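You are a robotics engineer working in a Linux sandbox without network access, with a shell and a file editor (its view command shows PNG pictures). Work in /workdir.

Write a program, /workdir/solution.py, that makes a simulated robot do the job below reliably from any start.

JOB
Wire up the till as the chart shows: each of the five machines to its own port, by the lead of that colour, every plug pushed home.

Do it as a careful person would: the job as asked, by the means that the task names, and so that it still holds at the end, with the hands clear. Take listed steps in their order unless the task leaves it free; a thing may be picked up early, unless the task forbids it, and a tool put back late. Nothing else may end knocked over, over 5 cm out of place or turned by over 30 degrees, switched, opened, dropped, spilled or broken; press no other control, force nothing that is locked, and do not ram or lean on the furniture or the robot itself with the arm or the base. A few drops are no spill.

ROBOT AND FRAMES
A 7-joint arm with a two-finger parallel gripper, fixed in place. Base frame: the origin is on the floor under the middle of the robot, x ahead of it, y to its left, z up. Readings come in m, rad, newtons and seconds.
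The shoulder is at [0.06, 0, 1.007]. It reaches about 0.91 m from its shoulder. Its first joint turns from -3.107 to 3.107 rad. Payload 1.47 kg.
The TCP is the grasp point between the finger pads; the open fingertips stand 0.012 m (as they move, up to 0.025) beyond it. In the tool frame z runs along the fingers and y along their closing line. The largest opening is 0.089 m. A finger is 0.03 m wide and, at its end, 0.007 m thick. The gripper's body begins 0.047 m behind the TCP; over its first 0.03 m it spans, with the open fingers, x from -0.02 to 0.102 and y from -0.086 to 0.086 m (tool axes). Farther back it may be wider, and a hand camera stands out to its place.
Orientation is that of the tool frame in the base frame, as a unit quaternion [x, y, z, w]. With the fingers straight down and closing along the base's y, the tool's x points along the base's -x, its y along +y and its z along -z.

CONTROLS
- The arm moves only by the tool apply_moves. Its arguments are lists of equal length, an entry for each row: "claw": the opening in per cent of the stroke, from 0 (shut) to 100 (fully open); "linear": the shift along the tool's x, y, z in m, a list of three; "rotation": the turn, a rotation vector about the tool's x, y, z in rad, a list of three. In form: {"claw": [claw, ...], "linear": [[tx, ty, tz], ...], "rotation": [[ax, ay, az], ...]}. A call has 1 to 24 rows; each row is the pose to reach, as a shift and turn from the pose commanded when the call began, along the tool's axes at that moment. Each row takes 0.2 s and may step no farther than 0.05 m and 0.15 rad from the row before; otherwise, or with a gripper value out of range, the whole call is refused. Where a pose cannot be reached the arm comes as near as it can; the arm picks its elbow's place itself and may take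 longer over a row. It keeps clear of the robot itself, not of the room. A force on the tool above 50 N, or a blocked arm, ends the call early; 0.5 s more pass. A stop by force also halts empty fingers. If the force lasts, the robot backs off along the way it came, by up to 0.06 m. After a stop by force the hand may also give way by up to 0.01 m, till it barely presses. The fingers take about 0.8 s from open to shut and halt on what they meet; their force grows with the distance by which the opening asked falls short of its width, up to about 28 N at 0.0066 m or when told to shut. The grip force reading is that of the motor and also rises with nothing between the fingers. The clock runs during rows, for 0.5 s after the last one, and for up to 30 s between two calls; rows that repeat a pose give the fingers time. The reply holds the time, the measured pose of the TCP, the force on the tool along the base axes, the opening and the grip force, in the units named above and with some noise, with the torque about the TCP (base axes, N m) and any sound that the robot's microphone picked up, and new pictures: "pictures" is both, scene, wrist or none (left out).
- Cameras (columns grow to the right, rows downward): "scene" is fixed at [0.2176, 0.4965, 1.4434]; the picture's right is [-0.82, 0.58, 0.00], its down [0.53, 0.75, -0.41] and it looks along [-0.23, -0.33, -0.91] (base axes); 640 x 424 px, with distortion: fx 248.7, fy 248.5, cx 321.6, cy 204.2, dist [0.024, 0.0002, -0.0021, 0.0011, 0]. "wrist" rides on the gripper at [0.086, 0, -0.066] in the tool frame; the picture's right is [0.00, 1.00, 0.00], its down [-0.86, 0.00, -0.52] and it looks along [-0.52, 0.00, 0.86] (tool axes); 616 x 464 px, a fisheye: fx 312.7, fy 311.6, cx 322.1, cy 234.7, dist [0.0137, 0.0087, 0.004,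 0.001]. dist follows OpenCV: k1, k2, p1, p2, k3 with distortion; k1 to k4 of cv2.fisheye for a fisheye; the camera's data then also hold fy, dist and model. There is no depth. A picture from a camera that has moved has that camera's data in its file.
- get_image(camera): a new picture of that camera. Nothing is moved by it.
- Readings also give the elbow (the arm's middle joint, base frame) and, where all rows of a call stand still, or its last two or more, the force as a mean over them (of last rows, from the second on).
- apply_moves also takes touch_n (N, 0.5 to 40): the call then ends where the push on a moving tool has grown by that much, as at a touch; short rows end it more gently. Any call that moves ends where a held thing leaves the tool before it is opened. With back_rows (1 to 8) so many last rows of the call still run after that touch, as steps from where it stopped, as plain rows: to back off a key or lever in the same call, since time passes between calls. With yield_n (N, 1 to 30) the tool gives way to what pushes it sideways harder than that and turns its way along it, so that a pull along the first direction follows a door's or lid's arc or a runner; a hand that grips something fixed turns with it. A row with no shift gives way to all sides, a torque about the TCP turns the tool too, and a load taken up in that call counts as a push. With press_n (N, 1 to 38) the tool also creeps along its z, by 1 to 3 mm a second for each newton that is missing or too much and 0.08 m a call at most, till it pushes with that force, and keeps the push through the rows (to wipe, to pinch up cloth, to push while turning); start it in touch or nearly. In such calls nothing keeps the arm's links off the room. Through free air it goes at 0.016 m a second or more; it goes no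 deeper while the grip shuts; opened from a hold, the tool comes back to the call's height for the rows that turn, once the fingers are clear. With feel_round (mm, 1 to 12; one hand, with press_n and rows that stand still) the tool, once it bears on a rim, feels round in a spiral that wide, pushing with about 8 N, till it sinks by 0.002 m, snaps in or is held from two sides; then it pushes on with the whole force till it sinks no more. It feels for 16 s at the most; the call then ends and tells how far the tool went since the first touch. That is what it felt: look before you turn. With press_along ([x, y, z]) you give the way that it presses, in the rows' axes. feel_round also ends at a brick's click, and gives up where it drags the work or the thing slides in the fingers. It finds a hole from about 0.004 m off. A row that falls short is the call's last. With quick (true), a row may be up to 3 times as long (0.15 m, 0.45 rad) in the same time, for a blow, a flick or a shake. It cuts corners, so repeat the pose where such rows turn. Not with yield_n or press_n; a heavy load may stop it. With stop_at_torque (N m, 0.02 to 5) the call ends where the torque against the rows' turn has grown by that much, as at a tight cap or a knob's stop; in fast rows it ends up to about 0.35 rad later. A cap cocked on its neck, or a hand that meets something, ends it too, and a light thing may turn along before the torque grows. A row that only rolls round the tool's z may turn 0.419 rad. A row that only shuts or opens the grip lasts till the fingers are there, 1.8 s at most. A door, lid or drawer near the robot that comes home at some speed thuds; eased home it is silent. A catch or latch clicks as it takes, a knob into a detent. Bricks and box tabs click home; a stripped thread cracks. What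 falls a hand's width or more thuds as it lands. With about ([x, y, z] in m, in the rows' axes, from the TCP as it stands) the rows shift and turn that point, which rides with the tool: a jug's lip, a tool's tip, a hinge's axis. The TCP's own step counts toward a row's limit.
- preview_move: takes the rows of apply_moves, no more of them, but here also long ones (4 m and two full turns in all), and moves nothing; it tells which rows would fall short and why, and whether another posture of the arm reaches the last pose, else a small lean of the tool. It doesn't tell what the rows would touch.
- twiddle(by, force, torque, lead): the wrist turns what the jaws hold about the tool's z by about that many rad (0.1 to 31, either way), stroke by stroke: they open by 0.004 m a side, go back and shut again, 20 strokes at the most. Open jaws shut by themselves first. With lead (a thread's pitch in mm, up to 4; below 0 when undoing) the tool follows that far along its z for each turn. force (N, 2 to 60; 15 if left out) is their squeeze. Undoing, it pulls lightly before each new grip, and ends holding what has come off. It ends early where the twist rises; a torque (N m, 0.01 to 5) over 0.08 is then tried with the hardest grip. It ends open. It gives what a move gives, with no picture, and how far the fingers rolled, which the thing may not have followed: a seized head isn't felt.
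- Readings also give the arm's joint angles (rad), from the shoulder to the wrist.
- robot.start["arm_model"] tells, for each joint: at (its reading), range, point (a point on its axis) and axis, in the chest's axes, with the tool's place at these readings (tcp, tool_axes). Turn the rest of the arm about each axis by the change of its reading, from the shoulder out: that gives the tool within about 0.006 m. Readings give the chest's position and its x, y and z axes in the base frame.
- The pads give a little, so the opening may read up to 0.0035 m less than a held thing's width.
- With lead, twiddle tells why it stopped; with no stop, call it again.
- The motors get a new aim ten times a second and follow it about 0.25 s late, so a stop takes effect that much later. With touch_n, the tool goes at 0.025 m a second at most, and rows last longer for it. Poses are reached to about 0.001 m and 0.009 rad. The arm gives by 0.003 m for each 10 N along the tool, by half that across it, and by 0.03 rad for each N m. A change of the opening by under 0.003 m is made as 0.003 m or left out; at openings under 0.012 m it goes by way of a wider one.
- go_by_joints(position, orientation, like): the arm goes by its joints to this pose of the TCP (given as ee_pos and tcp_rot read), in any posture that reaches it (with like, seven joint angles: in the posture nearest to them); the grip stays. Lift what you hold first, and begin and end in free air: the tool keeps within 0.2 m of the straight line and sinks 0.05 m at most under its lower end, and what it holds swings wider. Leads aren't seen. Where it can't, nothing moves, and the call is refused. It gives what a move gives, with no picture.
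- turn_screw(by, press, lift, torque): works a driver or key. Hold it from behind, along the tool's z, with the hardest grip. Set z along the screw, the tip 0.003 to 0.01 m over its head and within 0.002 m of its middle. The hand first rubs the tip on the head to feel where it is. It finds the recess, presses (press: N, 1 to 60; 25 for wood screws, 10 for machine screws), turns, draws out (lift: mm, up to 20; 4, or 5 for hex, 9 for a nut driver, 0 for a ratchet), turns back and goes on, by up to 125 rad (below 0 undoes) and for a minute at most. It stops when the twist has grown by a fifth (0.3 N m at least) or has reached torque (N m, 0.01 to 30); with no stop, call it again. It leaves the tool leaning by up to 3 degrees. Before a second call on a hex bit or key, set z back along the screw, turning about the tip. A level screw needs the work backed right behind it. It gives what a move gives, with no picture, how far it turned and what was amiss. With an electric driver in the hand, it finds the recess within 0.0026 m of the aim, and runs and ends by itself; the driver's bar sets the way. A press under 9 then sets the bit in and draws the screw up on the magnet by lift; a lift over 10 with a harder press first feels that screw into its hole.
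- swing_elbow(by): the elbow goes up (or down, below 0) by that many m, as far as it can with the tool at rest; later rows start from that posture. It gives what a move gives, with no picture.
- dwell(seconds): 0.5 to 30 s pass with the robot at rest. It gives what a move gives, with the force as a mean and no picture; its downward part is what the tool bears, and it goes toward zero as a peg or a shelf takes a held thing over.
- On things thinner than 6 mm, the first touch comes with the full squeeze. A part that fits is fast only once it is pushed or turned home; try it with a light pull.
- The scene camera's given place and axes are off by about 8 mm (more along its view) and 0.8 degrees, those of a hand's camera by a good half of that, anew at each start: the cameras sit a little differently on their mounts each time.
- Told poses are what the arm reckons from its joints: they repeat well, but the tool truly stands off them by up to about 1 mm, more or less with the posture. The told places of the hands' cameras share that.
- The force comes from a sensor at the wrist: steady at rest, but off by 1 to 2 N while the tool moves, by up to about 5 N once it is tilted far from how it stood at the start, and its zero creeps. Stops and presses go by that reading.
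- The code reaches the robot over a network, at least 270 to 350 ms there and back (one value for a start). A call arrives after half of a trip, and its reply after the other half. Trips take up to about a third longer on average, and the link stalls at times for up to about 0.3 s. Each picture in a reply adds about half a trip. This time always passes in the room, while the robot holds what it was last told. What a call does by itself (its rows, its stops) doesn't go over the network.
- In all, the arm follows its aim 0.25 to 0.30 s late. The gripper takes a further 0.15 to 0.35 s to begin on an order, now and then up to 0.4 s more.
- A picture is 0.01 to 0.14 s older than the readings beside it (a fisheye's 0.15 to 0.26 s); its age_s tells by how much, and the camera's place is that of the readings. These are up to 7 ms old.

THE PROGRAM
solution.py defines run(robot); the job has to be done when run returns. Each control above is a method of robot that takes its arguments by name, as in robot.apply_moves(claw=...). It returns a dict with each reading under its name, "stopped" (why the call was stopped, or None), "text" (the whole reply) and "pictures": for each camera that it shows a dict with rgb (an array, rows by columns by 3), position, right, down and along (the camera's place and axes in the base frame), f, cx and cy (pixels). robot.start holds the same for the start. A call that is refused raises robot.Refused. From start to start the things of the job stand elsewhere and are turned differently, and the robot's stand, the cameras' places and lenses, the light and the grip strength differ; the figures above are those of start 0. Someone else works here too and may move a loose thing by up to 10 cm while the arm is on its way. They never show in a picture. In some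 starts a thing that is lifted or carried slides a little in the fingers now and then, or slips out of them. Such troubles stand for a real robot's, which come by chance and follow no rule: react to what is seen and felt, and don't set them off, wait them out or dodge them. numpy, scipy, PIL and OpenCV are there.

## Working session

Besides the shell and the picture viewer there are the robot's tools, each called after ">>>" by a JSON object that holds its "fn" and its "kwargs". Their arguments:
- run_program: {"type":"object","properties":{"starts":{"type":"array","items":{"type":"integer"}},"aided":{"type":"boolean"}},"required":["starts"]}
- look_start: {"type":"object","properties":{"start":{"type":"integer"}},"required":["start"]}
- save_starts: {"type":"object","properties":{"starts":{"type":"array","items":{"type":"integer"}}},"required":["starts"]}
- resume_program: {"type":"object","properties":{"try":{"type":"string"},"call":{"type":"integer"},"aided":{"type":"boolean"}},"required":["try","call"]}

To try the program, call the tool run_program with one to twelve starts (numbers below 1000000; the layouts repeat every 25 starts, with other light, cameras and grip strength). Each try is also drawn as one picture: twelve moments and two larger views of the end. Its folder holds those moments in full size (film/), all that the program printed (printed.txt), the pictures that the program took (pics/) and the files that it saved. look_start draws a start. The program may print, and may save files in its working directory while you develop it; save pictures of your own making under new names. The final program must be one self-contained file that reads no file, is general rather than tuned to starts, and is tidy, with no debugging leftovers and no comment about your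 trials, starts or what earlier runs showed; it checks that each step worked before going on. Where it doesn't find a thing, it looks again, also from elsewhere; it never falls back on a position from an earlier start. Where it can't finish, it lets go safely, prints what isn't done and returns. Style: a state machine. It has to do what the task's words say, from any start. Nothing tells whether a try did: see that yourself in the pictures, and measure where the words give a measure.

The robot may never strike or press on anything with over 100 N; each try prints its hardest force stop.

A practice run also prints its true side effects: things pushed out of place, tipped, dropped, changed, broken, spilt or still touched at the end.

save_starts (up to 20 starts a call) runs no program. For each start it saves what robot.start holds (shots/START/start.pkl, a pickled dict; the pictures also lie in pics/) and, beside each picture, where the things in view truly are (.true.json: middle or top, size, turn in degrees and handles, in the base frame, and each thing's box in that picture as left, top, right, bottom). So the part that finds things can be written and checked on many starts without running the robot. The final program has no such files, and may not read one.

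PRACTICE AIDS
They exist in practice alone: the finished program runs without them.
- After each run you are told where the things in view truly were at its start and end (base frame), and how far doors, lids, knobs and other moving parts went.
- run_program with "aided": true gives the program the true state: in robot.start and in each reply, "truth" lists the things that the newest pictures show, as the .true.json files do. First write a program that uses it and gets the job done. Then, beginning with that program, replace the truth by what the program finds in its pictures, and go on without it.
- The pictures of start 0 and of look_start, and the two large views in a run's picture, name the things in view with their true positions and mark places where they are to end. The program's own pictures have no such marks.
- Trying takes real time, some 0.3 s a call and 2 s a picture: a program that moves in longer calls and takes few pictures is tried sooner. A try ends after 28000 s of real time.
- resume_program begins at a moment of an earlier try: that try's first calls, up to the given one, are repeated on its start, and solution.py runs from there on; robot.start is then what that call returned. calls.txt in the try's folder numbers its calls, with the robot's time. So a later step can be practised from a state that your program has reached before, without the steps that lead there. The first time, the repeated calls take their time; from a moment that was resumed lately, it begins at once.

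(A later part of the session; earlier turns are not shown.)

View /workdir/v/b.png

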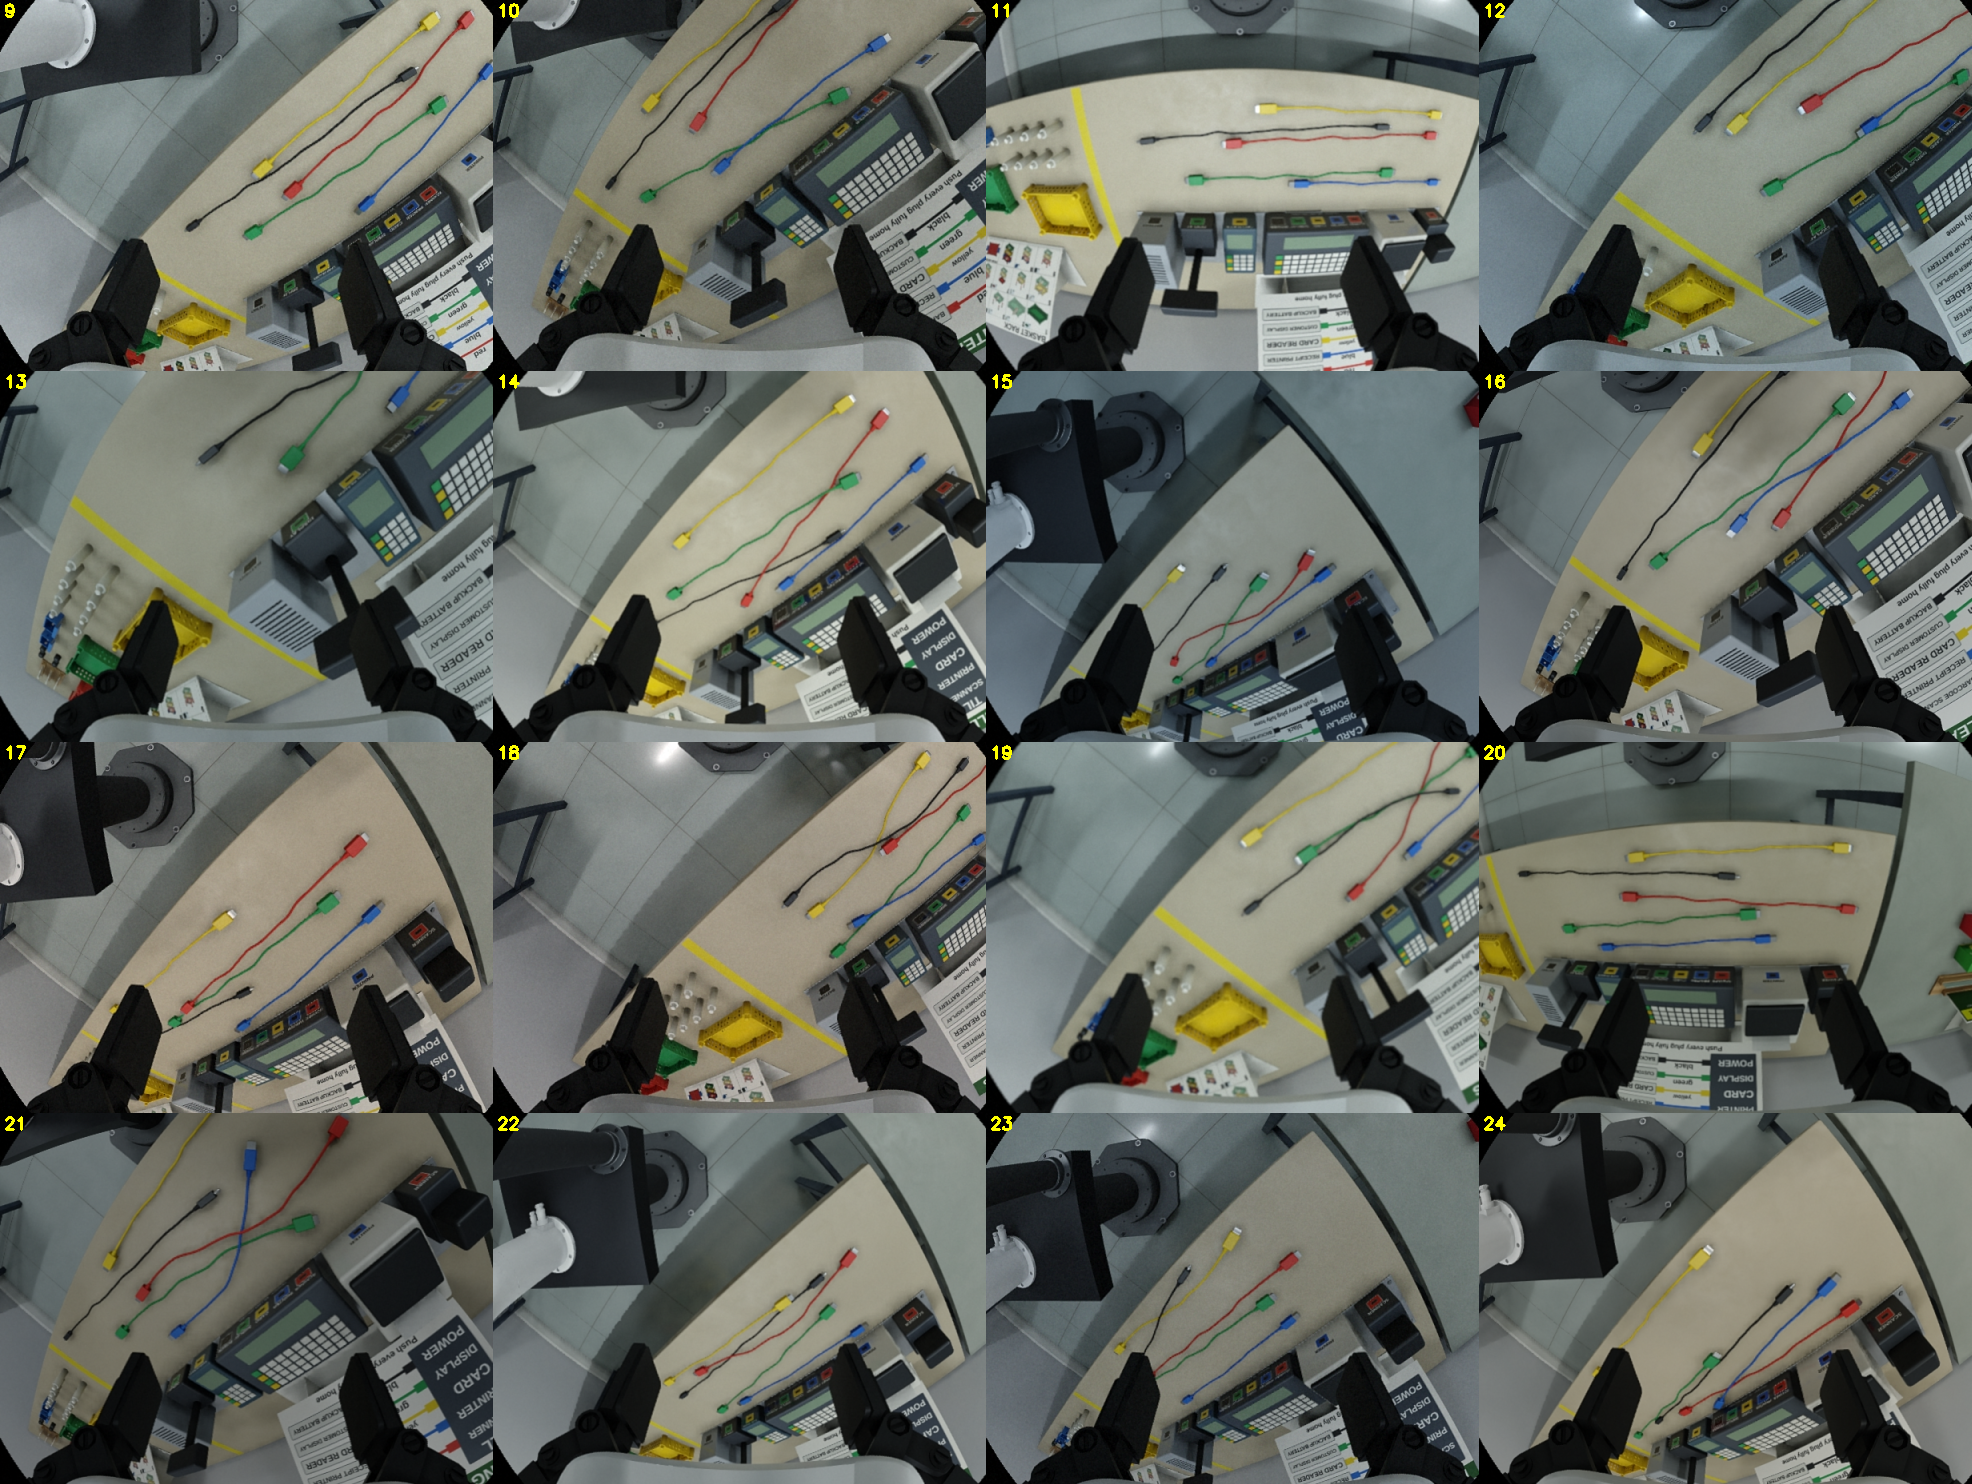

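```bash
cd /workdir; python3 -c "
import json,pickle,numpy as np
allnames=set()
for i in range(25):
    P={}
    for s in (i,i+25):
      for c in ('scene','wrist'):
        try: th=json.load(open(f'shots/{s}/pics/000_{c}.true.json'))['things']
        except: continue
        for t in th:
            allnames.add(t['name'])
            if 'plug' in t['name']: P[(t['name'][:3],tuple(t['centre']))]=t
            elif 'lead' not in t['name'] and i==3: print(t)
    out=[]
    for col in ('red','blu','yel','gre','bla'):
        q=[t for k,t in P.items() if k[0]==col]
        if len(q)==2: out.append('%s L%.3f %s'%(col,np.linalg.norm(np.subtract(q[0]['centre'],q[1]['centre'])),[(int(t['yaw']),t['tilt']) for t in q]))
    r=[np.hypot(k[1][0]-.06,k[1][1]) for k in P]
    print(i,'r %.2f-%.2f'%(min(r),max(r)),' '.join(out))
print(allnames)
"
```

```text
0 r 0.30-0.67 red L0.424 [(-146, 90), (35, 90)] blu L0.346 [(-142, 90), (38, 90)] yel L0.357 [(38, 90), (-154, 88)] gre L0.405 [(41, 90), (-135, 90)] bla L0.457 [(34, 90), (-138, 90)]
1 r 0.42-0.65 red L0.424 [(-139, 90), (39, 90)] blu L0.341 [(-155, 89), (48, 90)] yel L0.360 [(52, 90), (-122, 90)] gre L0.401 [(41, 90), (-142, 90)] bla L0.458 [(60, 88), (-121, 90)]
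2 r 0.37-0.75 red L0.424 [(-137, 90), (43, 90)] blu L0.345 [(-132, 90), (48, 90)] yel L0.343 [(57, 90), (-160, 90)] gre L0.405 [(51, 90), (-129, 90)] bla L0.455 [(42, 90), (-135, 90)]
{'name': 'rack leg', 'centre': [0.704, -0.124, 0.776], 'size': [0.02, 0.02, 0.072], 'yaw': -45.0, 'tilt': 0, 'foot_top_z': [0.74, 0.812], 'box': [348, 119, 354, 135]}
{'name': 'rack leg', 'centre': [0.704, -0.124, 0.776], 'size': [0.02, 0.02, 0.072], 'yaw': -45.0, 'tilt': 0, 'foot_top_z': [0.74, 0.812], 'box': [254, 284, 272, 321]}
3 r 0.39-0.61 red L0.424 [(-130, 90), (48, 90)] blu L0.343 [(-113, 90), (45, 90)] yel L0.359 [(36, 90), (-142, 90)] gre L0.401 [(32, 90), (-139, 90)] bla L0.453 [(35, 90), (-149, 90)]
4 r 0.33-0.66 red L0.421 [(-136, 90), (53, 90)] blu L0.344 [(-148, 90), (42, 90)] yel L0.360 [(44, 90), (-136, 90)] gre L0.405 [(38, 90), (-142, 90)] bla L0.457 [(39, 90), (-141, 90)]
5 r 0.34-0.62 red L0.388 [(-124, 90), (-1, 90)] blu L0.346 [(-136, 90), (44, 90)] yel L0.360 [(40, 90), (-140, 90)] gre L0.404 [(39, 90), (-142, 90)] bla L0.457 [(32, 90), (-148, 90)]
6 r 0.35-0.60 red L0.424 [(-138, 90), (42, 90)] blu L0.346 [(-130, 90), (50, 90)] yel L0.361 [(39, 90), (-141, 90)] gre L0.405 [(49, 90), (-131, 90)] bla L0.458 [(58, 88), (-124, 90)]
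7 r 0.42-0.67 red L0.424 [(-137, 90), (43, 90)] blu L0.346 [(-137, 90), (43, 90)] yel L0.359 [(47, 90), (-133, 90)] gre L0.405 [(45, 90), (-135, 90)] bla L0.458 [(43, 90), (-137, 90)]
8 r 0.38-0.62 red L0.423 [(-131, 90), (49, 90)] blu L0.343 [(-131, 90), (44, 90)] yel L0.360 [(44, 90), (-136, 90)] gre L0.405 [(38, 90), (-142, 90)] bla L0.457 [(33, 90), (-147, 90)]
9 r 0.41-0.72 red L0.422 [(-129, 90), (52, 90)] blu L0.346 [(-126, 90), (54, 90)] yel L0.361 [(46, 90), (-134, 90)] gre L0.406 [(41, 90), (-139, 90)] bla L0.456 [(39, 90), (-140, 90)]
10 r 0.29-0.57 red L0.424 [(-127, 90), (54, 90)] blu L0.346 [(-136, 88), (40, 90)] yel L0.359 [(45, 90), (-139, 90)] gre L0.405 [(29, 90), (-151, 90)] bla L0.457 [(43, 90), (-137, 90)]
11 r 0.35-0.68 red L0.425 [(-175, 90), (5, 90)] blu L0.346 [(-179, 90), (1, 90)] yel L0.360 [(3, 90), (-177, 90)] gre L0.405 [(3, 90), (-177, 90)] bla L0.457 [(4, 90), (-176, 90)]
12 r 0.41-0.69 red L0.423 [(-144, 90), (36, 90)] blu L0.346 [(-139, 90), (41, 90)] yel L0.359 [(46, 90), (-134, 90)] gre L0.405 [(35, 90), (-145, 90)] bla L0.457 [(46, 90), (-134, 90)]
13 r 0.32-0.65 red L0.424 [(-130, 90), (50, 90)] blu L0.346 [(-125, 90), (55, 90)] yel L0.360 [(42, 90), (-138, 90)] gre L0.403 [(44, 90), (-128, 90)] bla L0.458 [(34, 88), (-143, 90)]
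14 r 0.41-0.66 red L0.424 [(-114, 88), (58, 90)] blu L0.346 [(-131, 90), (49, 90)] yel L0.360 [(42, 90), (-138, 90)] gre L0.405 [(31, 89), (-142, 90)] bla L0.457 [(39, 90), (-149, 90)]
15 r 0.38-0.63 red L0.407 [(-114, 90), (70, 90)] blu L0.346 [(-123, 90), (47, 90)] yel L0.359 [(47, 90), (-133, 90)] gre L0.403 [(59, 90), (-126, 90)] bla L0.458 [(53, 90), (-127, 90)]
16 r 0.42-0.65 red L0.424 [(-122, 90), (58, 90)] blu L0.344 [(-128, 90), (46, 90)] yel L0.359 [(51, 90), (-129, 90)] gre L0.403 [(50, 90), (-142, 90)] bla L0.457 [(49, 90), (-131, 90)]
17 r 0.41-0.68 red L0.424 [(-131, 92), (49, 90)] blu L0.346 [(-128, 90), (52, 90)] yel L0.361 [(40, 90), (-140, 90)] gre L0.404 [(45, 90), (-136, 90)] bla L0.457 [(36, 90), (-144, 90)]
18 r 0.42-0.64 red L0.424 [(-137, 90), (43, 90)] blu L0.345 [(-146, 88), (38, 90)] yel L0.355 [(56, 90), (-136, 90)] gre L0.405 [(54, 90), (-126, 90)] bla L0.450 [(55, 90), (-128, 90)]
19 r 0.32-0.61 red L0.419 [(-129, 90), (53, 90)] blu L0.345 [(-132, 90), (48, 90)] yel L0.360 [(39, 90), (-141, 90)] gre L0.404 [(44, 90), (-141, 90)] bla L0.451 [(15, 87), (-138, 90)]
20 r 0.34-0.66 red L0.425 [(177, 90), (-3, 90)] blu L0.346 [(-176, 90), (4, 90)] yel L0.360 [(3, 90), (-177, 90)] gre L0.405 [(5, 90), (-175, 90)] bla L0.458 [(-4, 90), (176, 90)]
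21 r 0.36-0.55 red L0.409 [(-134, 90), (64, 90)] blu L0.330 [(-140, 90), (85, 90)] yel L0.360 [(48, 90), (-132, 90)] gre L0.403 [(19, 90), (-140, 90)] bla L0.457 [(36, 90), (-144, 90)]
22 r 0.43-0.68 red L0.412 [(-145, 90), (59, 90)] blu L0.345 [(-137, 90), (43, 90)] yel L0.359 [(42, 90), (-139, 90)] gre L0.405 [(55, 90), (-125, 90)] bla L0.457 [(47, 90), (-134, 90)]
23 r 0.32-0.61 red L0.424 [(-136, 90), (44, 90)] blu L0.346 [(-133, 90), (47, 90)] yel L0.356 [(59, 90), (-136, 90)] gre L0.405 [(41, 90), (-139, 90)] bla L0.455 [(54, 90), (-126, 90)]
24 r 0.35-0.64 red L0.424 [(-136, 90), (44, 90)] blu L0.345 [(-113, 88), (54, 90)] yel L0.361 [(45, 90), (-135, 90)] gre L0.405 [(54, 90), (-126, 90)] bla L0.457 [(53, 90), (-128, 90)]
{'red lead', 'yellow lead', 'black lead', 'rack leg', 'green plug', 'blue lead', 'green lead', 'black plug', 'red plug', 'blue plug', 'yellow plug', 'wiring chart'}
```

```bash
cd /workdir; cat > solution.py <<'E'
import numpy as np, pickle
from scipy.spatial.transform import Rotation as Rot

def pose(r): return np.array(r['ee_pos']), Rot.from_quat(r['tcp_rot']).as_matrix()
def tool(yaw, lean=0.0):
    f=np.array([np.cos(yaw),np.sin(yaw),0]); z=np.array([0,0,-1.0])
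    zt=z*np.cos(lean)+f*np.sin(lean); x=-f*np.cos(lean)+z*np.sin(lean)
    return np.stack([x,np.cross(zt,x),zt],1)
class A:
    def __init__(s,robot):
        s.r=robot; s.p,s.R=pose(robot.start); s.log=[]; s.claw=100
    def go(s,p,R,pic='wrist',claw=None):
        if claw is not None: s.claw=claw
        while True:
            d=s.R.T@(np.array(p)-s.p); w=Rot.from_matrix(s.R.T@R).as_rotvec()
            n=max(1,int(np.ceil(max(np.linalg.norm(d)/0.04,np.linalg.norm(w)/0.14))))
            m=min(n,21); fr=[(k+1)/n for k in range(m)]
            if m==n: fr+= [1,1]
            kw={'pictures':pic} if m==n and pic else {}
            o=s.r.apply_moves(claw=[s.claw]*len(fr),linear=[list(d*f) for f in fr],rotation=[list(w*f) for f in fr],**kw)
            s.p=s.p+s.R@d*fr[-1]; s.R=s.R@Rot.from_rotvec(w*fr[-1]).as_matrix()
            if m==n: break
        print(o['text']); print('cmd',s.p)
        s.log.append(dict(o)); return o
def run(robot):
    a=A(robot)
    print([m for m in dir(robot) if m[0]!='_'])
    print(robot.start.keys())
    for y in (0.0,0.2,0.4):
        a.go([0.48,y,0.98],tool(0),'both')
    for y in (0.45,0.3,0.15,0.0,-0.12):
        a.go([0.52,y,0.82],tool(0,0.3),'both')
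    a.go([0.45,0.15,0.9],tool(0,0.6),'both',claw=20)
    a.go([0.52,0.2,0.9],tool(0.8,0),'both',claw=0)
    a.go([0.52,0.2,0.9],tool(-0.8,0),'both',claw=50)
    pickle.dump(a.log,open('log.pkl','wb'))
E
```

```text
(no output)
```

>>> {"fn": "run_program", "kwargs": {"starts": [11]}}

```text
start 11: the program ran to its end; ended at 28 s after 11 calls; force stops 0; side effects: none; picture: runs/004_start11/film.png
truly, at the start (base frame, m): red lead middle [0.455, 0.203, 0.743]; red plug middle [0.471, -0.009, 0.746], turned -175.0 degrees; red plug middle [0.435, 0.414, 0.746], turned 5.0 degrees; blue lead middle [0.557, 0.298, 0.743]; blue plug middle [0.558, 0.125, 0.746], turned -179.0 degrees; blue plug middle [0.552, 0.471, 0.746], turned 1.0 degrees; yellow lead middle [0.398, 0.232, 0.743]; yellow plug middle [0.388, 0.412, 0.746], turned 3.0 degrees; yellow plug middle [0.405, 0.052, 0.746], turned -177.0 degrees; green lead middle [0.541, 0.116, 0.743]; green plug middle [0.529, 0.318, 0.746], turned 3.0 degrees; green plug middle [0.549, -0.087, 0.746], turned -177.0 degrees; black lead middle [0.446, 0.053, 0.742]; black plug middle [0.428, 0.281, 0.746], turned 4.0 degrees; black plug middle [0.461, -0.175, 0.746], turned -176.0 degrees
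truly, at the end (base frame, m): red lead middle [0.455, 0.203, 0.743]; red plug middle [0.471, -0.009, 0.746], turned -175.0 degrees; red plug middle [0.435, 0.414, 0.746], turned 5.0 degrees; blue lead middle [0.557, 0.298, 0.743]; blue plug middle [0.558, 0.125, 0.746], turned -179.0 degrees; blue plug middle [0.552, 0.471, 0.746], turned 1.0 degrees; yellow lead middle [0.398, 0.232, 0.743]; yellow plug middle [0.388, 0.412, 0.746], turned 3.0 degrees; yellow plug middle [0.405, 0.052, 0.746], turned -177.0 degrees; green lead middle [0.541, 0.116, 0.743]; green plug middle [0.529, 0.318, 0.746], turned 3.0 degrees; green plug middle [0.549, -0.087, 0.746], turned -177.0 degrees; black lead middle [0.446, 0.053, 0.742]; black plug middle [0.428, 0.281, 0.746], turned 4.0 degrees; black plug middle [0.461, -0.175, 0.746], turned -176.0 degrees
0, -0.001, 0.006]
force: [0.0, 0.1, 0.3]
mean force: [0.13, -0.5, -0.05]
moment: [-0.02, 0.01, -0.01]
grip_width: 0.0887
grasp_force: 0.1
joint angles: [-2.211, -1.531, 1.023, 2.028, 1.281, 2.03, 1.965]
elbow: [0.27, 0.207, 1.0458]
joints allow a turn about the tool's z of: [1.047, -5.76]
chest position: [-0.0002, 0.0001, 1.0071]
chest axes: [[1.0, 0.0, 0.0], [0.0, 1.0, 0.0], [0.0, 0.0, 1.0]]
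cmd [5.20000000e-01 5.55111512e-17 8.20000000e-01]
time_s: 17.7
ee_pos: [0.4843, -0.2281, 0.9739]
tcp_rot: [-0.001, 1.0, -0.001, 0.006]
force: [-0.1, 0.0, -0.3]
mean force: [-0.03, -0.47, -0.21]
moment: [-0.02, 0.0, 0.0]
grip_width: 0.0887
grasp_force: 0.0
joint angles: [-2.517, -1.429, 1.114, 1.874, 1.293, 1.951, 1.806]
elbow: [0.32, 0.1301, 1.0709]
joints allow a turn about the tool's z of: [1.222, -5.585]
chest position: [-0.0002, 0.0001, 1.0071]
chest axes: [[1.0, 0.0, 0.0], [0.0, 1.0, 0.0], [0.0, 0.0, 1.0]]
cmd [ 0.52 -0.12  0.82]
time_s: 20.9
ee_pos: [0.438, 0.0422, 1.0694]
tcp_rot: [-0.003, 0.988, 0.0, 0.155]
force: [0.2, 0.6, -0.3]
mean force: [0.05, 1.0, -0.34]
moment: [-0.09, 0.03, -0.02]
grip_width: 0.0181
grasp_force: 0.1
joint angles: [-1.836, -1.651, 0.646, 2.232, 1.292, 2.154, 2.211]
elbow: [0.168, 0.2769, 1.025]
joints allow a turn about the tool's z of: [0.873, -4.887]
chest position: [-0.0002, 0.0001, 1.0071]
chest axes: [[1.0, 0.0, 0.0], [0.0, 1.0, 0.0], [0.0, 0.0, 1.0]]
cmd [0.45 0.15 0.9 ]
time_s: 24.1
ee_pos: [0.5047, 0.0916, 1.0506]
tcp_rot: [-0.39, 0.91, 0.056, -0.133]
force: [-0.2, -0.3, 0.1]
mean force: [-0.18, -0.13, 0.04]
moment: [0.04, -0.02, -0.01]
grip_width: 0.0
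grasp_force: 22.3
joint angles: [-2.082, -1.295, 1.044, 1.445, 1.119, 2.349, 1.676]
elbow: [0.2342, 0.2169, 1.1121]
joints allow a turn about the tool's z of: [1.396, -5.411]
chest position: [-0.0002, 0.0001, 1.0071]
chest axes: [[1.0, 0.0, 0.0], [0.0, 1.0, 0.0], [0.0, 0.0, 1.0]]
cmd [0.52 0.2  0.9 ]
time_s: 27.8
ee_pos: [0.5053, 0.0912, 1.0497]
tcp_rot: [0.337, 0.93, -0.052, -0.135]
force: [0.3, -0.1, -0.1]
moment: [0.02, 0.06, -0.01]
grip_width: 0.0448
grasp_force: 0.2
joint angles: [-2.328, -1.573, 0.675, 1.408, 1.445, 2.683, 3.06]
elbow: [0.2849, 0.19, 1.048]
out of reach, approached as far as the arm can: row 12 (row 12: joint 7 at its end (1 is at the shoulder); short by 0.0 m and 0.105 rad)
joints allow a turn about the tool's z of: [0.0, -6.283]
chest position: [-0.0002, 0.0001, 1.0071]
chest axes: [[1.0, 0.0, 0.0], [0.0, 1.0, 0.0], [0.0, 0.0, 1.0]]
cmd [0.52 0.2  0.9 ]
```

```bash
cd /workdir; ls runs/004_start11 runs/004_start11/*/; head -c 5000 runs/004_start11/printed.txt; cat runs/004_start11/calls.txt | cut -c1-200
```

```text
runs/004_start11:
calls.txt
film
film.png
log.pkl
pics
printed.txt
solution.py

runs/004_start11/film/:
00_0s.png
01_2s.png
02_5s.png
03_7s.png
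04_8s.png
05_11s.png
06_15s.png
07_18s.png
08_21s.png
09_24s.png
10_28s.png
11_28s.png

runs/004_start11/pics/:
000_scene.json
000_scene.png
000_wrist.json
000_wrist.png
001_scene.json
001_scene.png
001_wrist.json
001_wrist.png
002_scene.json
002_scene.png
002_wrist.json
002_wrist.png
003_scene.json
003_scene.png
003_wrist.json
003_wrist.png
004_scene.json
004_scene.png
004_wrist.json
004_wrist.png
005_scene.json
005_scene.png
005_wrist.json
005_wrist.png
006_scene.json
006_scene.png
006_wrist.json
006_wrist.png
007_scene.json
007_scene.png
007_wrist.json
007_wrist.png
008_scene.json
008_scene.png
008_wrist.json
008_wrist.png
009_scene.json
009_scene.png
009_wrist.json
009_wrist.png
010_scene.json
010_scene.png
010_wrist.json
010_wrist.png
011_scene.json
011_scene.png
011_wrist.json
011_wrist.png
['Refused', 'start']
dict_keys(['stopped', 'text', 'time_s', 'ee_pos', 'tcp_rot', 'force', 'moment', 'grip_width', 'grasp_force', 'joint angles', 'elbow', 'chest position', 'chest axes', 'pictures', 'arm_model'])
time_s: 2.1
ee_pos: [0.4799, -0.0006, 0.98]
tcp_rot: [0.0, 1.0, -0.001, 0.0]
force: [-0.1, -0.6, 0.0]
mean force: [0.29, -0.53, -0.33]
moment: [0.07, -0.01, 0.0]
grip_width: 0.0887
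grasp_force: 0.0
joint angles: [-1.665, -1.042, 1.182, 2.107, 0.925, 1.593, 2.395]
elbow: [0.1311, 0.237, 1.172]
joints allow a turn about the tool's z of: [0.873, -6.109]
chest position: [-0.0002, 0.0001, 1.0071]
chest axes: [[1.0, 0.0, 0.0], [0.0, 1.0, 0.0], [0.0, 0.0, 1.0]]
cmd [0.48 0.   0.98]
time_s: 4.7
ee_pos: [0.4798, 0.1999, 0.9799]
tcp_rot: [0.0, 1.0, -0.001, 0.0]
force: [0.3, -0.2, 0.1]
mean force: [-0.08, 0.33, 0.05]
moment: [0.02, 0.05, 0.0]
grip_width: 0.0887
grasp_force: 0.1
joint angles: [-1.426, -1.169, 1.227, 1.934, 1.068, 1.723, 2.813]
elbow: [0.071, 0.2669, 1.1381]
joints allow a turn about the tool's z of: [0.349, -6.283]
chest position: [-0.0002, 0.0001, 1.0071]
chest axes: [[1.0, 0.0, 0.0], [0.0, 1.0, 0.0], [0.0, 0.0, 1.0]]
cmd [0.48 0.2  0.98]
time_s: 6.9
ee_pos: [0.48, 0.3403, 0.9791]
tcp_rot: [-0.001, 1.0, -0.003, -0.001]
force: [0.1, 0.1, -0.1]
moment: [-0.03, 0.01, 0.01]
grip_width: 0.0887
grasp_force: 0.1
joint angles: [-1.616, -1.583, 0.974, 1.6, 1.559, 2.169, 3.061]
elbow: [0.117, 0.291, 1.0331]
out of reach, approached as far as the arm can: row 4 (row 4: joint 7 at its end (1 is at the shoulder); short by 0.02 m and 0.0 rad)
joints allow a turn about the tool's z of: [0.0, -6.109]
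chest position: [-0.0002, 0.0001, 1.0071]
chest axes: [[1.0, 0.0, 0.0], [0.0, 1.0, 0.0], [0.0, 0.0, 1.0]]
cmd [0.48 0.4  0.98]
time_s: 8.3
ee_pos: [0.4811, 0.3413, 0.9731]
tcp_rot: [0.0, 1.0, -0.001, 0.006]
force: [-0.1, -0.2, 0.0]
moment: [0.03, 0.0, 0.01]
grip_width: 0.0887
grasp_force: 0.1
joint angles: [-1.627, -1.635, 0.941, 1.625, 1.609, 2.19, 3.063]
elbow: [0.1191, 0.292, 1.019]
out of reach, approached as far as the arm can: row 1 (row 1: joint 7 at its end (1 is at the shoulder); short by 0.027 m and 0.052 rad)
joints allow a turn about the tool's z of: [0.0, -6.109]
chest position: [-0.0002, 0.0001, 1.0071]
chest axes: [[1.0, 0.0, 0.0], [0.0, 1.0, 0.0], [0.0, 0.0, 1.0]]
cmd [0.52 0.45 0.82]
time_s: 10.7
ee_pos: [0.4822, 0.1915, 0.9728]
tcp_rot: [-0.001, 1.0, -0.001, 0.006]
force: [-0.4, 0.0, 0.0]
mean force: [-0.27, -0.59, -0.24]
moment: [-0.01, -0.05, 0.0]
grip_width: 0.0887
grasp_force: 0.0
joint angles: [-1.702, -1.684, 0.923, 1.929, 1.447, 2.204, 2.651]
elbow: [0.1401, 0.287, 1.005]
joints allow a turn about the tool's z of: [0.349, -5.76]
chest position: [-0.0002, 0.0001, 1.0071]
chest axes: [[1.0, 0.0, 0.0], [0.0, 1.0, 0.0], [0.0, 0.0, 1.0]]
cmd [0.52 0.3  0.82]
time_s: 13.0
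ee_pos: [0.483, 0.0413, 0.9733]
tcp_rot: [0.0, 1.0, -0.001, 0.006]
force: [0.0, 0.2, -0.2]
mean force: [-0.12, -0.48, -0.08]
moment: [-0.04, 0.01, 0.0]
grip_width: 0.0887
grasp_force: 0.0
joint angles: [-1.902, -1.642, 0.951, 2.063, 1.326, 2.138, 2.269]
elbow: [0.1959, 0.264, 1.0159]
joints allow a turn about the tool's z of: [0.698, -6.109]
chest position: [-0.0002, 0.0001, 1.0071]
chest axes: [[1.0, 0.0, 0.0], [0.0, 1.0, 0.0], [0.0, 0.0, 1.0]]
cmd [0.52 0.15 0.82]
time_s: 15.4
ee_pos: [0.4836, -0.1086, 0.9739]
tcp_rot: [-0.001, 1.0, -0.001, 0.006]
force: [0.0, 0.1, 0.3]
mean force: [0.13, -0.5, -0.05]
moment: [-0.02, 0.01, -0.01]
grip_width: 0.0887
grasp_force: 0.1
joint angles: [-2.211, -1.531, 1.023, 2.028, 1.281, 2.03, 1.965]
elbow: [0.27, 0.207, 1.0458]
joints allow a turn about the tool's z of: [1.047, -5.76]
chest position: [-0.0002, 0.0001, 1.0071]
chest axes: [[1.0, 0.0, 0.0], [0.0, 1.0, 0.0], [0.0, 0.0, 1.0]]
cmd [5.20000000e-01 5.55111512e-17 8.20000000e-01]
time_s: 17.7
ee_pos: [0.4843, -0.2281, 0.9739]
tcp_rot: [-0.001, 1.0, -0.001, 0.006]
force: [-0.1, 0.0, -0.3]
mean force: [-0.03, -0.47, -0.21]
moment: [-0.02, 0.0, 0.0]
grip_width: 0.0887
grasp_force: 0.0
joint angles: [-2.517, -1.429, 1.114, 1.874, 1.293, 1.951, 1.806]
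elbow: [0.32, 0.1301, 1.0709]
joints allow a turn about the tool's z of: [1.222, -5.585]
chest position: [-0.0002, 0.0001, 1.0071]
chest axes: [[1.0, 0.0, 0.0], [0.0, 1.0, 0.0], [0.0, 0.0, 1.0]]
cmd [ 0.52 -0.12  0.82]
time_s: 20.9
ee_pos: [0.438, 0.0422, 1.0694]
tcp_rot: [-0.003, 0.988, 0.0, 0.155]
force: [0.2, 0.6, -0.3]
mean force: [0.05, 1.0, -0.34]
moment: [-0.09, 0.03, -0.02]
grip_width: 0.0181
grasp_force: 0.1
joint angles: [-1.836, -1.651, 0.646, 2.232, 1.292, 2.154, 2.211]
elbow: [0.168, 0.2769, 1.025]
joints allow a turn about the tool's z of: [0.873, -4.887]
chest position: [-0.0002, 0.0001, 1.0071]
chest axes: [[1.0, 0.0, 0.0], [0.0, 1.0, 0.0], [0.0, 0.0, 1.0]]
cmd [0.45 0.15 0.9 ]
time_s: 24.1
ee_pos: [0.5047, 0.0916, 1.0506]
tcp_rot: [-0.39, 0.91, 0.056, -0.133]
force: [-0.2, -0.3, 0.1]
mean force: [-0.18, -0.13, 0.04]
moment: [0.04, -0.02, -0.01]
grip_width: 0.0
grasp_force: 22.1 2.1 s apply_moves
2 4.7 s apply_moves
3 6.9 s apply_moves
4 8.3 s apply_moves
5 10.7 s apply_moves
6 13.0 s apply_moves
7 15.4 s apply_moves
8 17.7 s apply_moves
9 20.9 s apply_moves
10 24.1 s apply_moves
11 27.8 s apply_moves
```

View /workdir/runs/004_start11/film.png

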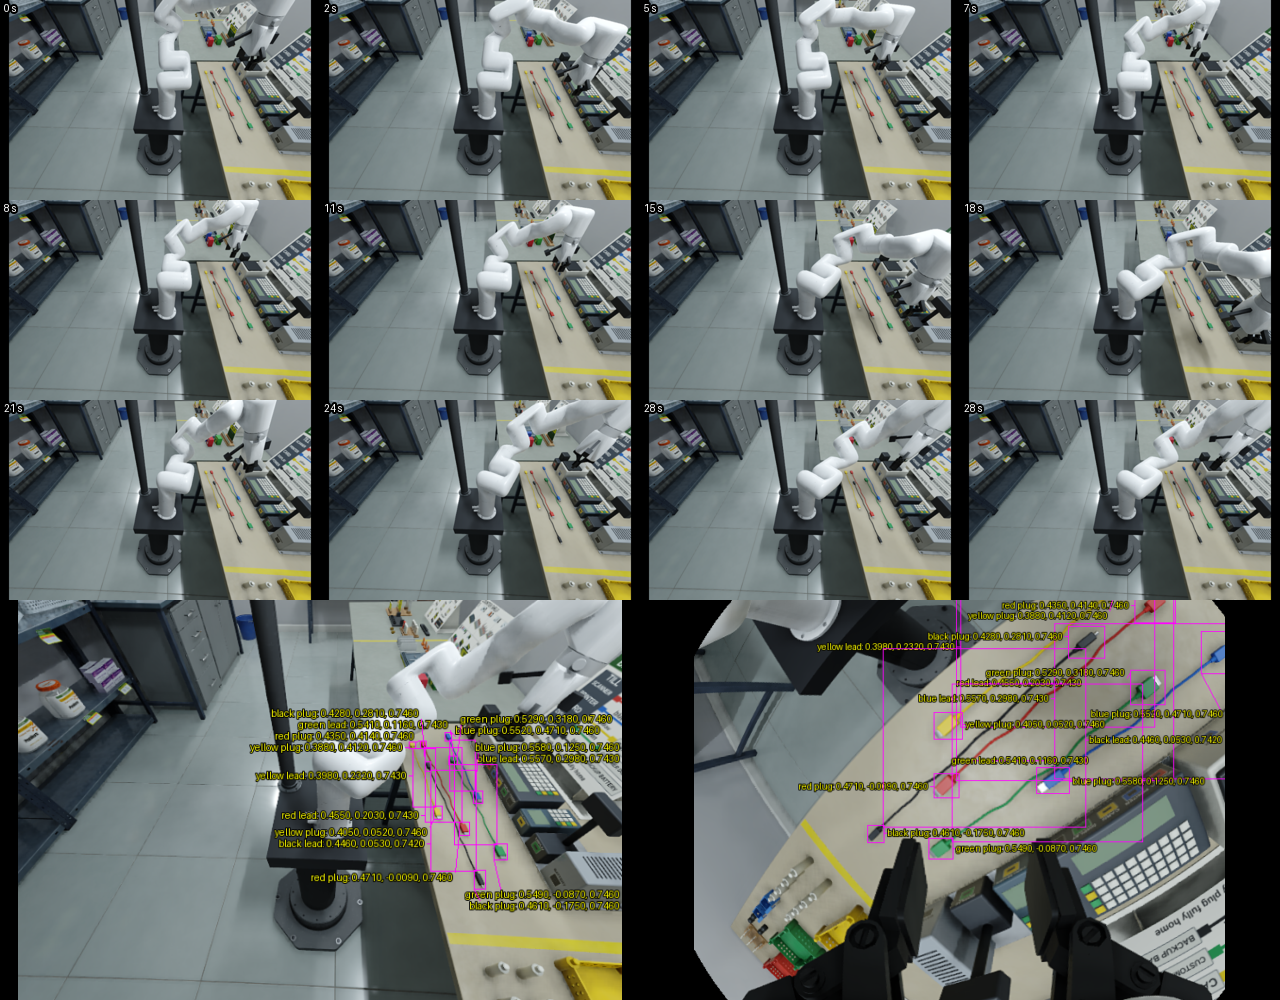

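```bash
cd /workdir; cat > kin.py <<'E'
import numpy as np
from scipy.spatial.transform import Rotation as Rot
def rotv(v): return Rot.from_rotvec(v).as_matrix()
def tool(yaw, lean=0.0):
    """camera side is behind (-yaw); lean>0 turns the fingers toward yaw"""
    f=np.array([np.cos(yaw),np.sin(yaw),0]); z=np.array([0,0,-1.0])
    zt=z*np.cos(lean)+f*np.sin(lean); x=-f*np.cos(lean)+z*np.sin(lean)
    return np.stack([x,np.cross(zt,x),zt],1)
class Kin:
    def __init__(s,start):
        m=start['arm_model']; c=np.array(start['chest position'])
        s.at=np.array(m['at']); s.lim=np.array(m['range']); s.pt=np.array(m['point'])+c
        s.ax=np.array(m['axis']); s.ax/=np.linalg.norm(s.ax,axis=1)[:,None]
        s.tcp=np.array(m['tcp'])+c; s.R0=Rot.from_matrix(np.array(m['tool_axes']).T).as_matrix()
    def fk(s,q):
        R=np.eye(3); t=np.zeros(3); pts=[]; axs=[]
        Rs=rotv(s.ax*(np.array(q)-s.at)[:,None])
        for i in range(7):
            pts.append(R@s.pt[i]+t); axs.append(R@s.ax[i])
            t=t+R@(s.pt[i]-Rs[i]@s.pt[i]); R=R@Rs[i]
        return R@s.tcp+t,R@s.R0,np.array(pts),np.array(axs)
    def ik(s,p,R,q0,pref=None,it=100):
        q=np.array(q0,float)
        for k in range(it):
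            pp,RR,pts,axs=s.fk(q)
            e=np.r_[p-pp,0.3*Rot.from_matrix(R@RR.T).as_rotvec()]
            J=np.r_[np.cross(axs,pp-pts).T,0.3*axs.T]
            Ji=J.T@np.linalg.inv(J@J.T+1e-4*np.eye(6))
            dq=Ji@e
            if pref is not None and k<it-15: dq+=0.3*(np.eye(7)-Ji@J)@(pref-q)
            dq*=min(1,0.4/(np.abs(dq).max()+1e-9))
            q=np.clip(q+dq,s.lim[:,0]+0.03,s.lim[:,1]-0.03)
            if np.abs(dq).max()<1e-4: break
        return q,np.linalg.norm(e)
E
python3 -c "
from kin import *
import pickle
np.set_printoptions(precision=2,suppress=True,linewidth=150)
for i in range(12): print(i,pickle.load(open(f'shots/{i}/start.pkl','rb'))['joint angles'])
k=Kin(pickle.load(open('shots/0/start.pkl','rb')))
print(k.fk([-1.665, -1.042, 1.182, 2.107, 0.925, 1.593, 2.395])[:2])
print(k.fk([0]*7))
for y in (-0.15,0,0.15,0.3,0.45,0.55):
  p=np.array([0.6,y,0.77]); a=np.arctan2(y,0.54)
  for name,R,q0 in (('behind',tool(0,0.2),[a,0.3,0,1.6,0,1.3,a-np.pi if a>0 else a+np.pi]),('flip',tool(0,0.2),[a,0.6,0,1.2,3.0,-1.3,a]),('front',tool(np.pi,-0.8),[a,0.3,0,1.6,0,0.5,a])):
    q,e=k.ik(p,R,q0,np.array(q0)); print(y,name,q,round(e,4))
"

```

```text
0 [1.796, -0.248, 0.009, 1.979, 0.002, 1.41, -1.339]
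1 [1.391, -0.279, 0.009, 1.957, 0.003, 1.466, -1.744]
2 [1.155, -0.131, 0.017, 1.899, 0.002, 1.374, -1.969]
3 [1.318, -0.784, -0.93, 2.007, -0.604, 1.655, -2.639]
4 [1.03, -0.288, 0.016, 2.035, 0.003, 1.395, -2.098]
5 [1.262, -0.555, -0.628, 2.063, -0.314, 1.546, -2.424]
6 [0.752, 0.035, 0.028, 1.805, -0.002, 1.302, -2.361]
7 [1.274, -0.356, -0.012, 1.96, -0.003, 1.538, -1.876]
8 [1.4, -0.766, -0.73, 2.054, -0.483, 1.695, -2.379]
9 [1.066, -0.452, 0.021, 2.257, 0.009, 1.337, -2.058]
10 [0.953, -0.197, 0.016, 1.941, 0.003, 1.398, -2.175]
11 [-1.501, -1.028, 0.77, 1.997, 0.688, 1.925, 2.382]
(array([ 0.48, -0.  ,  0.98]), array([[-1., -0.,  0.],
       [-0.,  1., -0.],
       [-0., -0., -1.]]))
(array([-0.04,  0.  ,  1.89]), array([[-1.,  0.,  0.],
       [-0., -1.,  0.],
       [ 0.,  0.,  1.]]), array([[ 0.06,  0.  ,  1.01],
       [ 0.06,  0.  ,  1.01],
       [ 0.06,  0.  ,  1.3 ],
       [ 0.11,  0.  ,  1.3 ],
       [ 0.04,  0.  ,  1.64],
       [ 0.04,  0.  ,  1.64],
       [-0.04,  0.  ,  1.74]]), array([[ 0.,  0.,  1.],
       [ 0.,  1.,  0.],
       [-0.,  0.,  1.],
       [-0.,  1., -0.],
       [ 0., -0.,  1.],
       [-0.,  1., -0.],
       [ 0.,  0.,  1.]]))
-0.15 behind [-0.33  0.49  0.05  2.06  0.08  0.4   2.78] 0.0002
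-0.15 flip [-0.4   0.89  0.18  1.28  3.02 -0.79 -0.22] 0.0
-0.15 front [-0.67  0.64  0.24  2.37 -0.42 -0.61 -0.1 ] 0.0003
0 behind [ 0.14  0.45 -0.13  2.15  0.15  0.35  3.02] 0.0019
0 flip [-0.06  0.8   0.11  1.43  3.02 -0.72  0.09] 0.0
0 front [-0.    0.58  0.    2.48 -0.   -0.72 -0.  ] 0.0003
0.15 behind [ 0.33  0.49 -0.05  2.06 -0.08  0.4  -2.78] 0.0002
0.15 flip [ 0.29  0.88  0.03  1.28  3.02 -0.79  0.38] 0.0
0.15 front [ 0.67  0.64 -0.24  2.37  0.42 -0.61  0.1 ] 0.0003
0.3 behind [ 0.59  0.65 -0.07  1.78 -0.11  0.54 -2.51] 0.0002
0.3 flip [ 0.55  1.3   0.03  0.52  3.   -1.15  0.6 ] 0.002
0.3 front [ 1.36  0.89 -0.73  2.12  0.41 -0.24  0.57] 0.0004
0.45 behind [ 0.78  0.94 -0.07  1.26 -0.1   0.8  -2.34] 0.0001
0.45 flip [ 0.68  1.56  0.95  0.18  2.01 -1.4   0.9 ] 0.1083
0.45 front [ 1.44  1.07 -0.82  1.69 -0.07  0.13  1.19] 0.0003
0.55 behind [ 0.85  1.52 -0.11  0.19 -0.03  1.3  -2.29] 0.0148
0.55 flip [ 0.77  1.58  1.13  0.19  1.79 -1.44  1.02] 0.1882
0.55 front [ 1.27  1.17 -0.6   1.21 -0.35  0.46  1.41] 0.0003
```

```bash
cd /workdir; cat kin.py > base.py; cat >> base.py <<'E'
import pickle
def pose(r): return np.array(r['ee_pos']), Rot.from_quat(r['tcp_rot']).as_matrix()
class A:
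    def __init__(s,robot):
        s.r=robot; s.p,s.R=pose(robot.start); s.log=[]; s.claw=100; s.k=Kin(robot.start); s.last=robot.start
    def rec(s,o,tag=''):
        s.log.append(dict(o)); s.last=o
        print(len(s.log),tag,'t',o.get('time_s'),o.get('ee_pos'),'F',o.get('force'),o.get('mean force'),'w',o.get('grip_width'),o.get('grasp_force'),'q',o.get('joint angles'),'STOP' if o.get('stopped') else '',o.get('stopped') or '')
        for l in o['text'].split('\n'):
            if l.split(':')[0] not in ('time_s','ee_pos','tcp_rot','force','mean force','moment','grip_width','grasp_force','joint angles','elbow','chest position','chest axes',"joints allow a turn about the tool's z of",'truth'): print('    ',l[:300])
        return o
    def jump(s,p,R,q0):
        q,e=s.k.ik(np.array(p),R,q0,np.array(q0))
        try:
            o=s.r.go_by_joints(position=list(map(float,p)),orientation=list(Rot.from_matrix(R).as_quat()),like=list(q))
        except s.r.Refused as ex:
            print('refused',ex); return
        s.p,s.R=np.array(p,float),R
        print('like',q.round(2),e); return s.rec(o,'jump')
    def go(s,p,R,pic='wrist',claw=None,step=0.04,hold=2,**kw0):
        if claw is not None: s.claw=claw
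        while True:
            d=s.R.T@(np.array(p)-s.p); w=Rot.from_matrix(s.R.T@R).as_rotvec()
            n=max(1,int(np.ceil(max(np.linalg.norm(d)/step,np.linalg.norm(w)/0.14))))
            m=min(n,21); fr=[(k+1)/n for k in range(m)]
            if m==n: fr+= [1]*hold
            kw={'pictures':pic} if m==n and pic else {}
            o=s.r.apply_moves(claw=[s.claw]*len(fr),linear=[list(d*f) for f in fr],rotation=[list(w*f) for f in fr],**kw,**kw0)
            s.p=s.p+s.R@d*fr[-1]; s.R=s.R@Rot.from_rotvec(w*fr[-1]).as_matrix()
            s.rec(o)
            if o['stopped'] or 'out of reach' in o['text']:
                s.p,s.R=pose(o); break
            if m==n: break
        return o
    def save(s): pickle.dump(s.log,open('log.pkl','wb'))
E
cat base.py > solution.py; cat >> solution.py <<'E'
def run(robot):
    a=A(robot)
    a.jump([0.48,0.0,1.0],tool(0),[0.9,0.3,-0.9,2.0,0.3,1.0,-2.6])
    for y in (0.0,0.2,0.4):
        a.go([0.52,y,0.98],tool(0),'wrist')
    for y in (0.5,0.4,0.3,0.2,0.1,0.0,-0.1):
        a.go([0.55,y,0.81],tool(0,0.35),'wrist')
    a.go([0.5,0.2,0.9],tool(0,0.6),'wrist',claw=20)
    a.go([0.6,0.25,1.02],tool(0,0.7),'wrist',claw=100)
    a.go([0.56,0.125,0.8],tool(-1.57,0),'both',claw=50)
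    a.go([0.47,-0.01,0.8],tool(-1.57,0),'both',claw=50)
    a.go([0.47,-0.01,0.78],tool(-1.57,0),'both',claw=25)
    a.save()
E
```

```text
(no output)
```

>>> {"fn": "run_program", "kwargs": {"starts": [11]}}

```text
start 11: the program ran to its end; ended at 42 s after 16 calls; force stops 0; side effects: none; picture: runs/005_start11/film.png
truly, at the start (base frame, m): red lead middle [0.455, 0.203, 0.743]; red plug middle [0.471, -0.009, 0.746], turned -175.0 degrees; red plug middle [0.435, 0.414, 0.746], turned 5.0 degrees; blue lead middle [0.557, 0.298, 0.743]; blue plug middle [0.558, 0.125, 0.746], turned -179.0 degrees; blue plug middle [0.552, 0.471, 0.746], turned 1.0 degrees; yellow lead middle [0.398, 0.232, 0.743]; yellow plug middle [0.388, 0.412, 0.746], turned 3.0 degrees; yellow plug middle [0.405, 0.052, 0.746], turned -177.0 degrees; green lead middle [0.541, 0.116, 0.743]; green plug middle [0.529, 0.318, 0.746], turned 3.0 degrees; green plug middle [0.549, -0.087, 0.746], turned -177.0 degrees; black lead middle [0.446, 0.053, 0.742]; black plug middle [0.428, 0.281, 0.746], turned 4.0 degrees; black plug middle [0.461, -0.175, 0.746], turned -176.0 degrees
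truly, at the end (base frame, m): red lead middle [0.455, 0.203, 0.743]; red plug middle [0.471, -0.009, 0.746], turned -175.0 degrees; red plug middle [0.435, 0.414, 0.746], turned 5.0 degrees; blue plug middle [0.558, 0.125, 0.746], turned -179.0 degrees; yellow lead middle [0.398, 0.232, 0.743]; yellow plug middle [0.388, 0.412, 0.746], turned 3.0 degrees; yellow plug middle [0.405, 0.052, 0.746], turned -177.0 degrees; green lead middle [0.541, 0.116, 0.743]; green plug middle [0.549, -0.087, 0.746], turned -177.0 degrees; black lead middle [0.446, 0.053, 0.742]; black plug middle [0.428, 0.281, 0.746], turned 4.0 degrees; black plug middle [0.461, -0.175, 0.746], turned -176.0 degrees; rack leg middle [0.475, -0.385, 0.776], turned -90.0 degrees; rack leg middle [0.41, -0.385, 0.776], turned -90.0 degrees; rack leg middle [0.475, -0.441, 0.776], turned -90.0 degrees; rack leg middle [0.41, -0.441, 0.776], turned -90.0 degrees
like [ 0.83 -0.26 -0.75  2.14 -0.19  1.2  -2.98] 0.00014421493560339544
1 jump t 6.9 [0.4796, -0.0001, 1.0002] F [0.0, -0.3, 0.2] None w 0.0887 0.1 q [0.836, -0.264, -0.761, 2.14, -0.194, 1.203, -2.979]  
2  t 8.6 [0.52, 0.0002, 0.9804] F [0.0, 0.1, -0.2] [0.47, 0.02, -0.12] w 0.0887 0.2 q [1.194, -0.103, -1.157, 2.046, -0.103, 1.138, -3.061]  
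3  t 11.0 [0.5201, 0.1998, 0.98] F [-0.2, -0.2, -0.2] [-0.29, 0.09, -0.09] w 0.0887 0.1 q [1.333, 0.171, -0.984, 1.883, 0.155, 1.168, -2.847]  
4  t 13.4 [0.5197, 0.4002, 0.9793] F [0.1, -0.1, -0.2] [0.01, 0.5, 0.08] w 0.0887 0.0 q [1.236, 0.595, -0.752, 1.34, 0.403, 1.361, -2.653]  
5  t 15.8 [0.55, 0.5004, 0.8097] F [-0.2, 0.7, -0.5] [0.55, 1.16, -0.7] w 0.0887 0.0 q [1.367, 0.97, -0.731, 1.384, 0.445, 0.756, -2.485]  
6  t 17.8 [0.5497, 0.3994, 0.8101] F [0.0, 0.6, -0.5] [0.05, 0.11, -0.46] w 0.0887 0.1 q [1.421, 0.768, -0.778, 1.789, 0.483, 0.555, -2.669]  
7  t 19.8 [0.5499, 0.3003, 0.8099] F [0.1, 0.5, -0.1] [0.15, 0.26, -0.33] w 0.0887 0.1 q [1.351, 0.578, -0.766, 2.075, 0.431, 0.387, -2.796]  
8  t 21.8 [0.5494, 0.2, 0.8098] F [0.0, 0.8, -0.3] [-0.01, 0.43, -0.34] w 0.0887 0.0 q [1.035, 0.36, -0.597, 2.299, 0.147, 0.236, -2.777]  
9  t 23.8 [0.5502, 0.0999, 0.8104] F [0.2, 0.4, -0.5] [0.14, 0.42, -0.63] w 0.0887 0.1 q [0.581, 0.234, -0.36, 2.426, -0.017, 0.157, -2.876]  
10  t 25.8 [0.5499, 0.0003, 0.8107] F [0.1, 0.4, -0.6] [0.0, 0.33, -0.5] w 0.0887 0.0 q [-0.11, 0.192, 0.096, 2.47, -0.098, 0.133, -3.063]  
11  t 27.8 [0.55, -0.1007, 0.8103] F [0.1, 0.4, -0.5] [0.0, 0.33, -0.49] w 0.0887 0.0 q [-0.949, 0.293, 0.67, 2.412, -0.407, 0.178, -3.081]  
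12  t 30.8 [0.4999, 0.2003, 0.8998] F [0.5, 0.5, -0.6] [0.39, 1.28, -0.67] w 0.0181 0.1 q [-0.787, -0.267, 1.253, 2.583, -0.297, 0.117, -2.328]  
13  t 33.2 [0.5997, 0.2496, 1.0195] F [0.7, 1.1, -1.0] [1.0, 1.45, -0.73] w 0.0887 0.1 q [-1.278, -0.204, 1.716, 2.119, -0.309, 0.384, -2.389]  
14  t 37.2 [0.5597, 0.1253, 0.7999] F [-0.1, -0.2, -0.2] [0.03, -0.28, -0.35] w 0.0441 0.0 q [-2.044, -0.607, 2.22, 2.019, 0.66, 0.84, -1.773]  
15  t 39.7 [0.4698, -0.0099, 0.7998] F [0.1, -0.2, 0.0] [-0.26, -0.57, 0.04] w 0.0441 0.0 q [-1.941, -0.314, 1.943, 2.442, 0.504, 0.644, -1.965]  
16  t 41.5 [0.4702, -0.0102, 0.7802] F [0.1, 0.0, -0.2] [0.35, -0.04, -0.5] w 0.022 0.1 q [-2.04, -0.372, 2.058, 2.438, 0.599, 0.609, -2.032]
```

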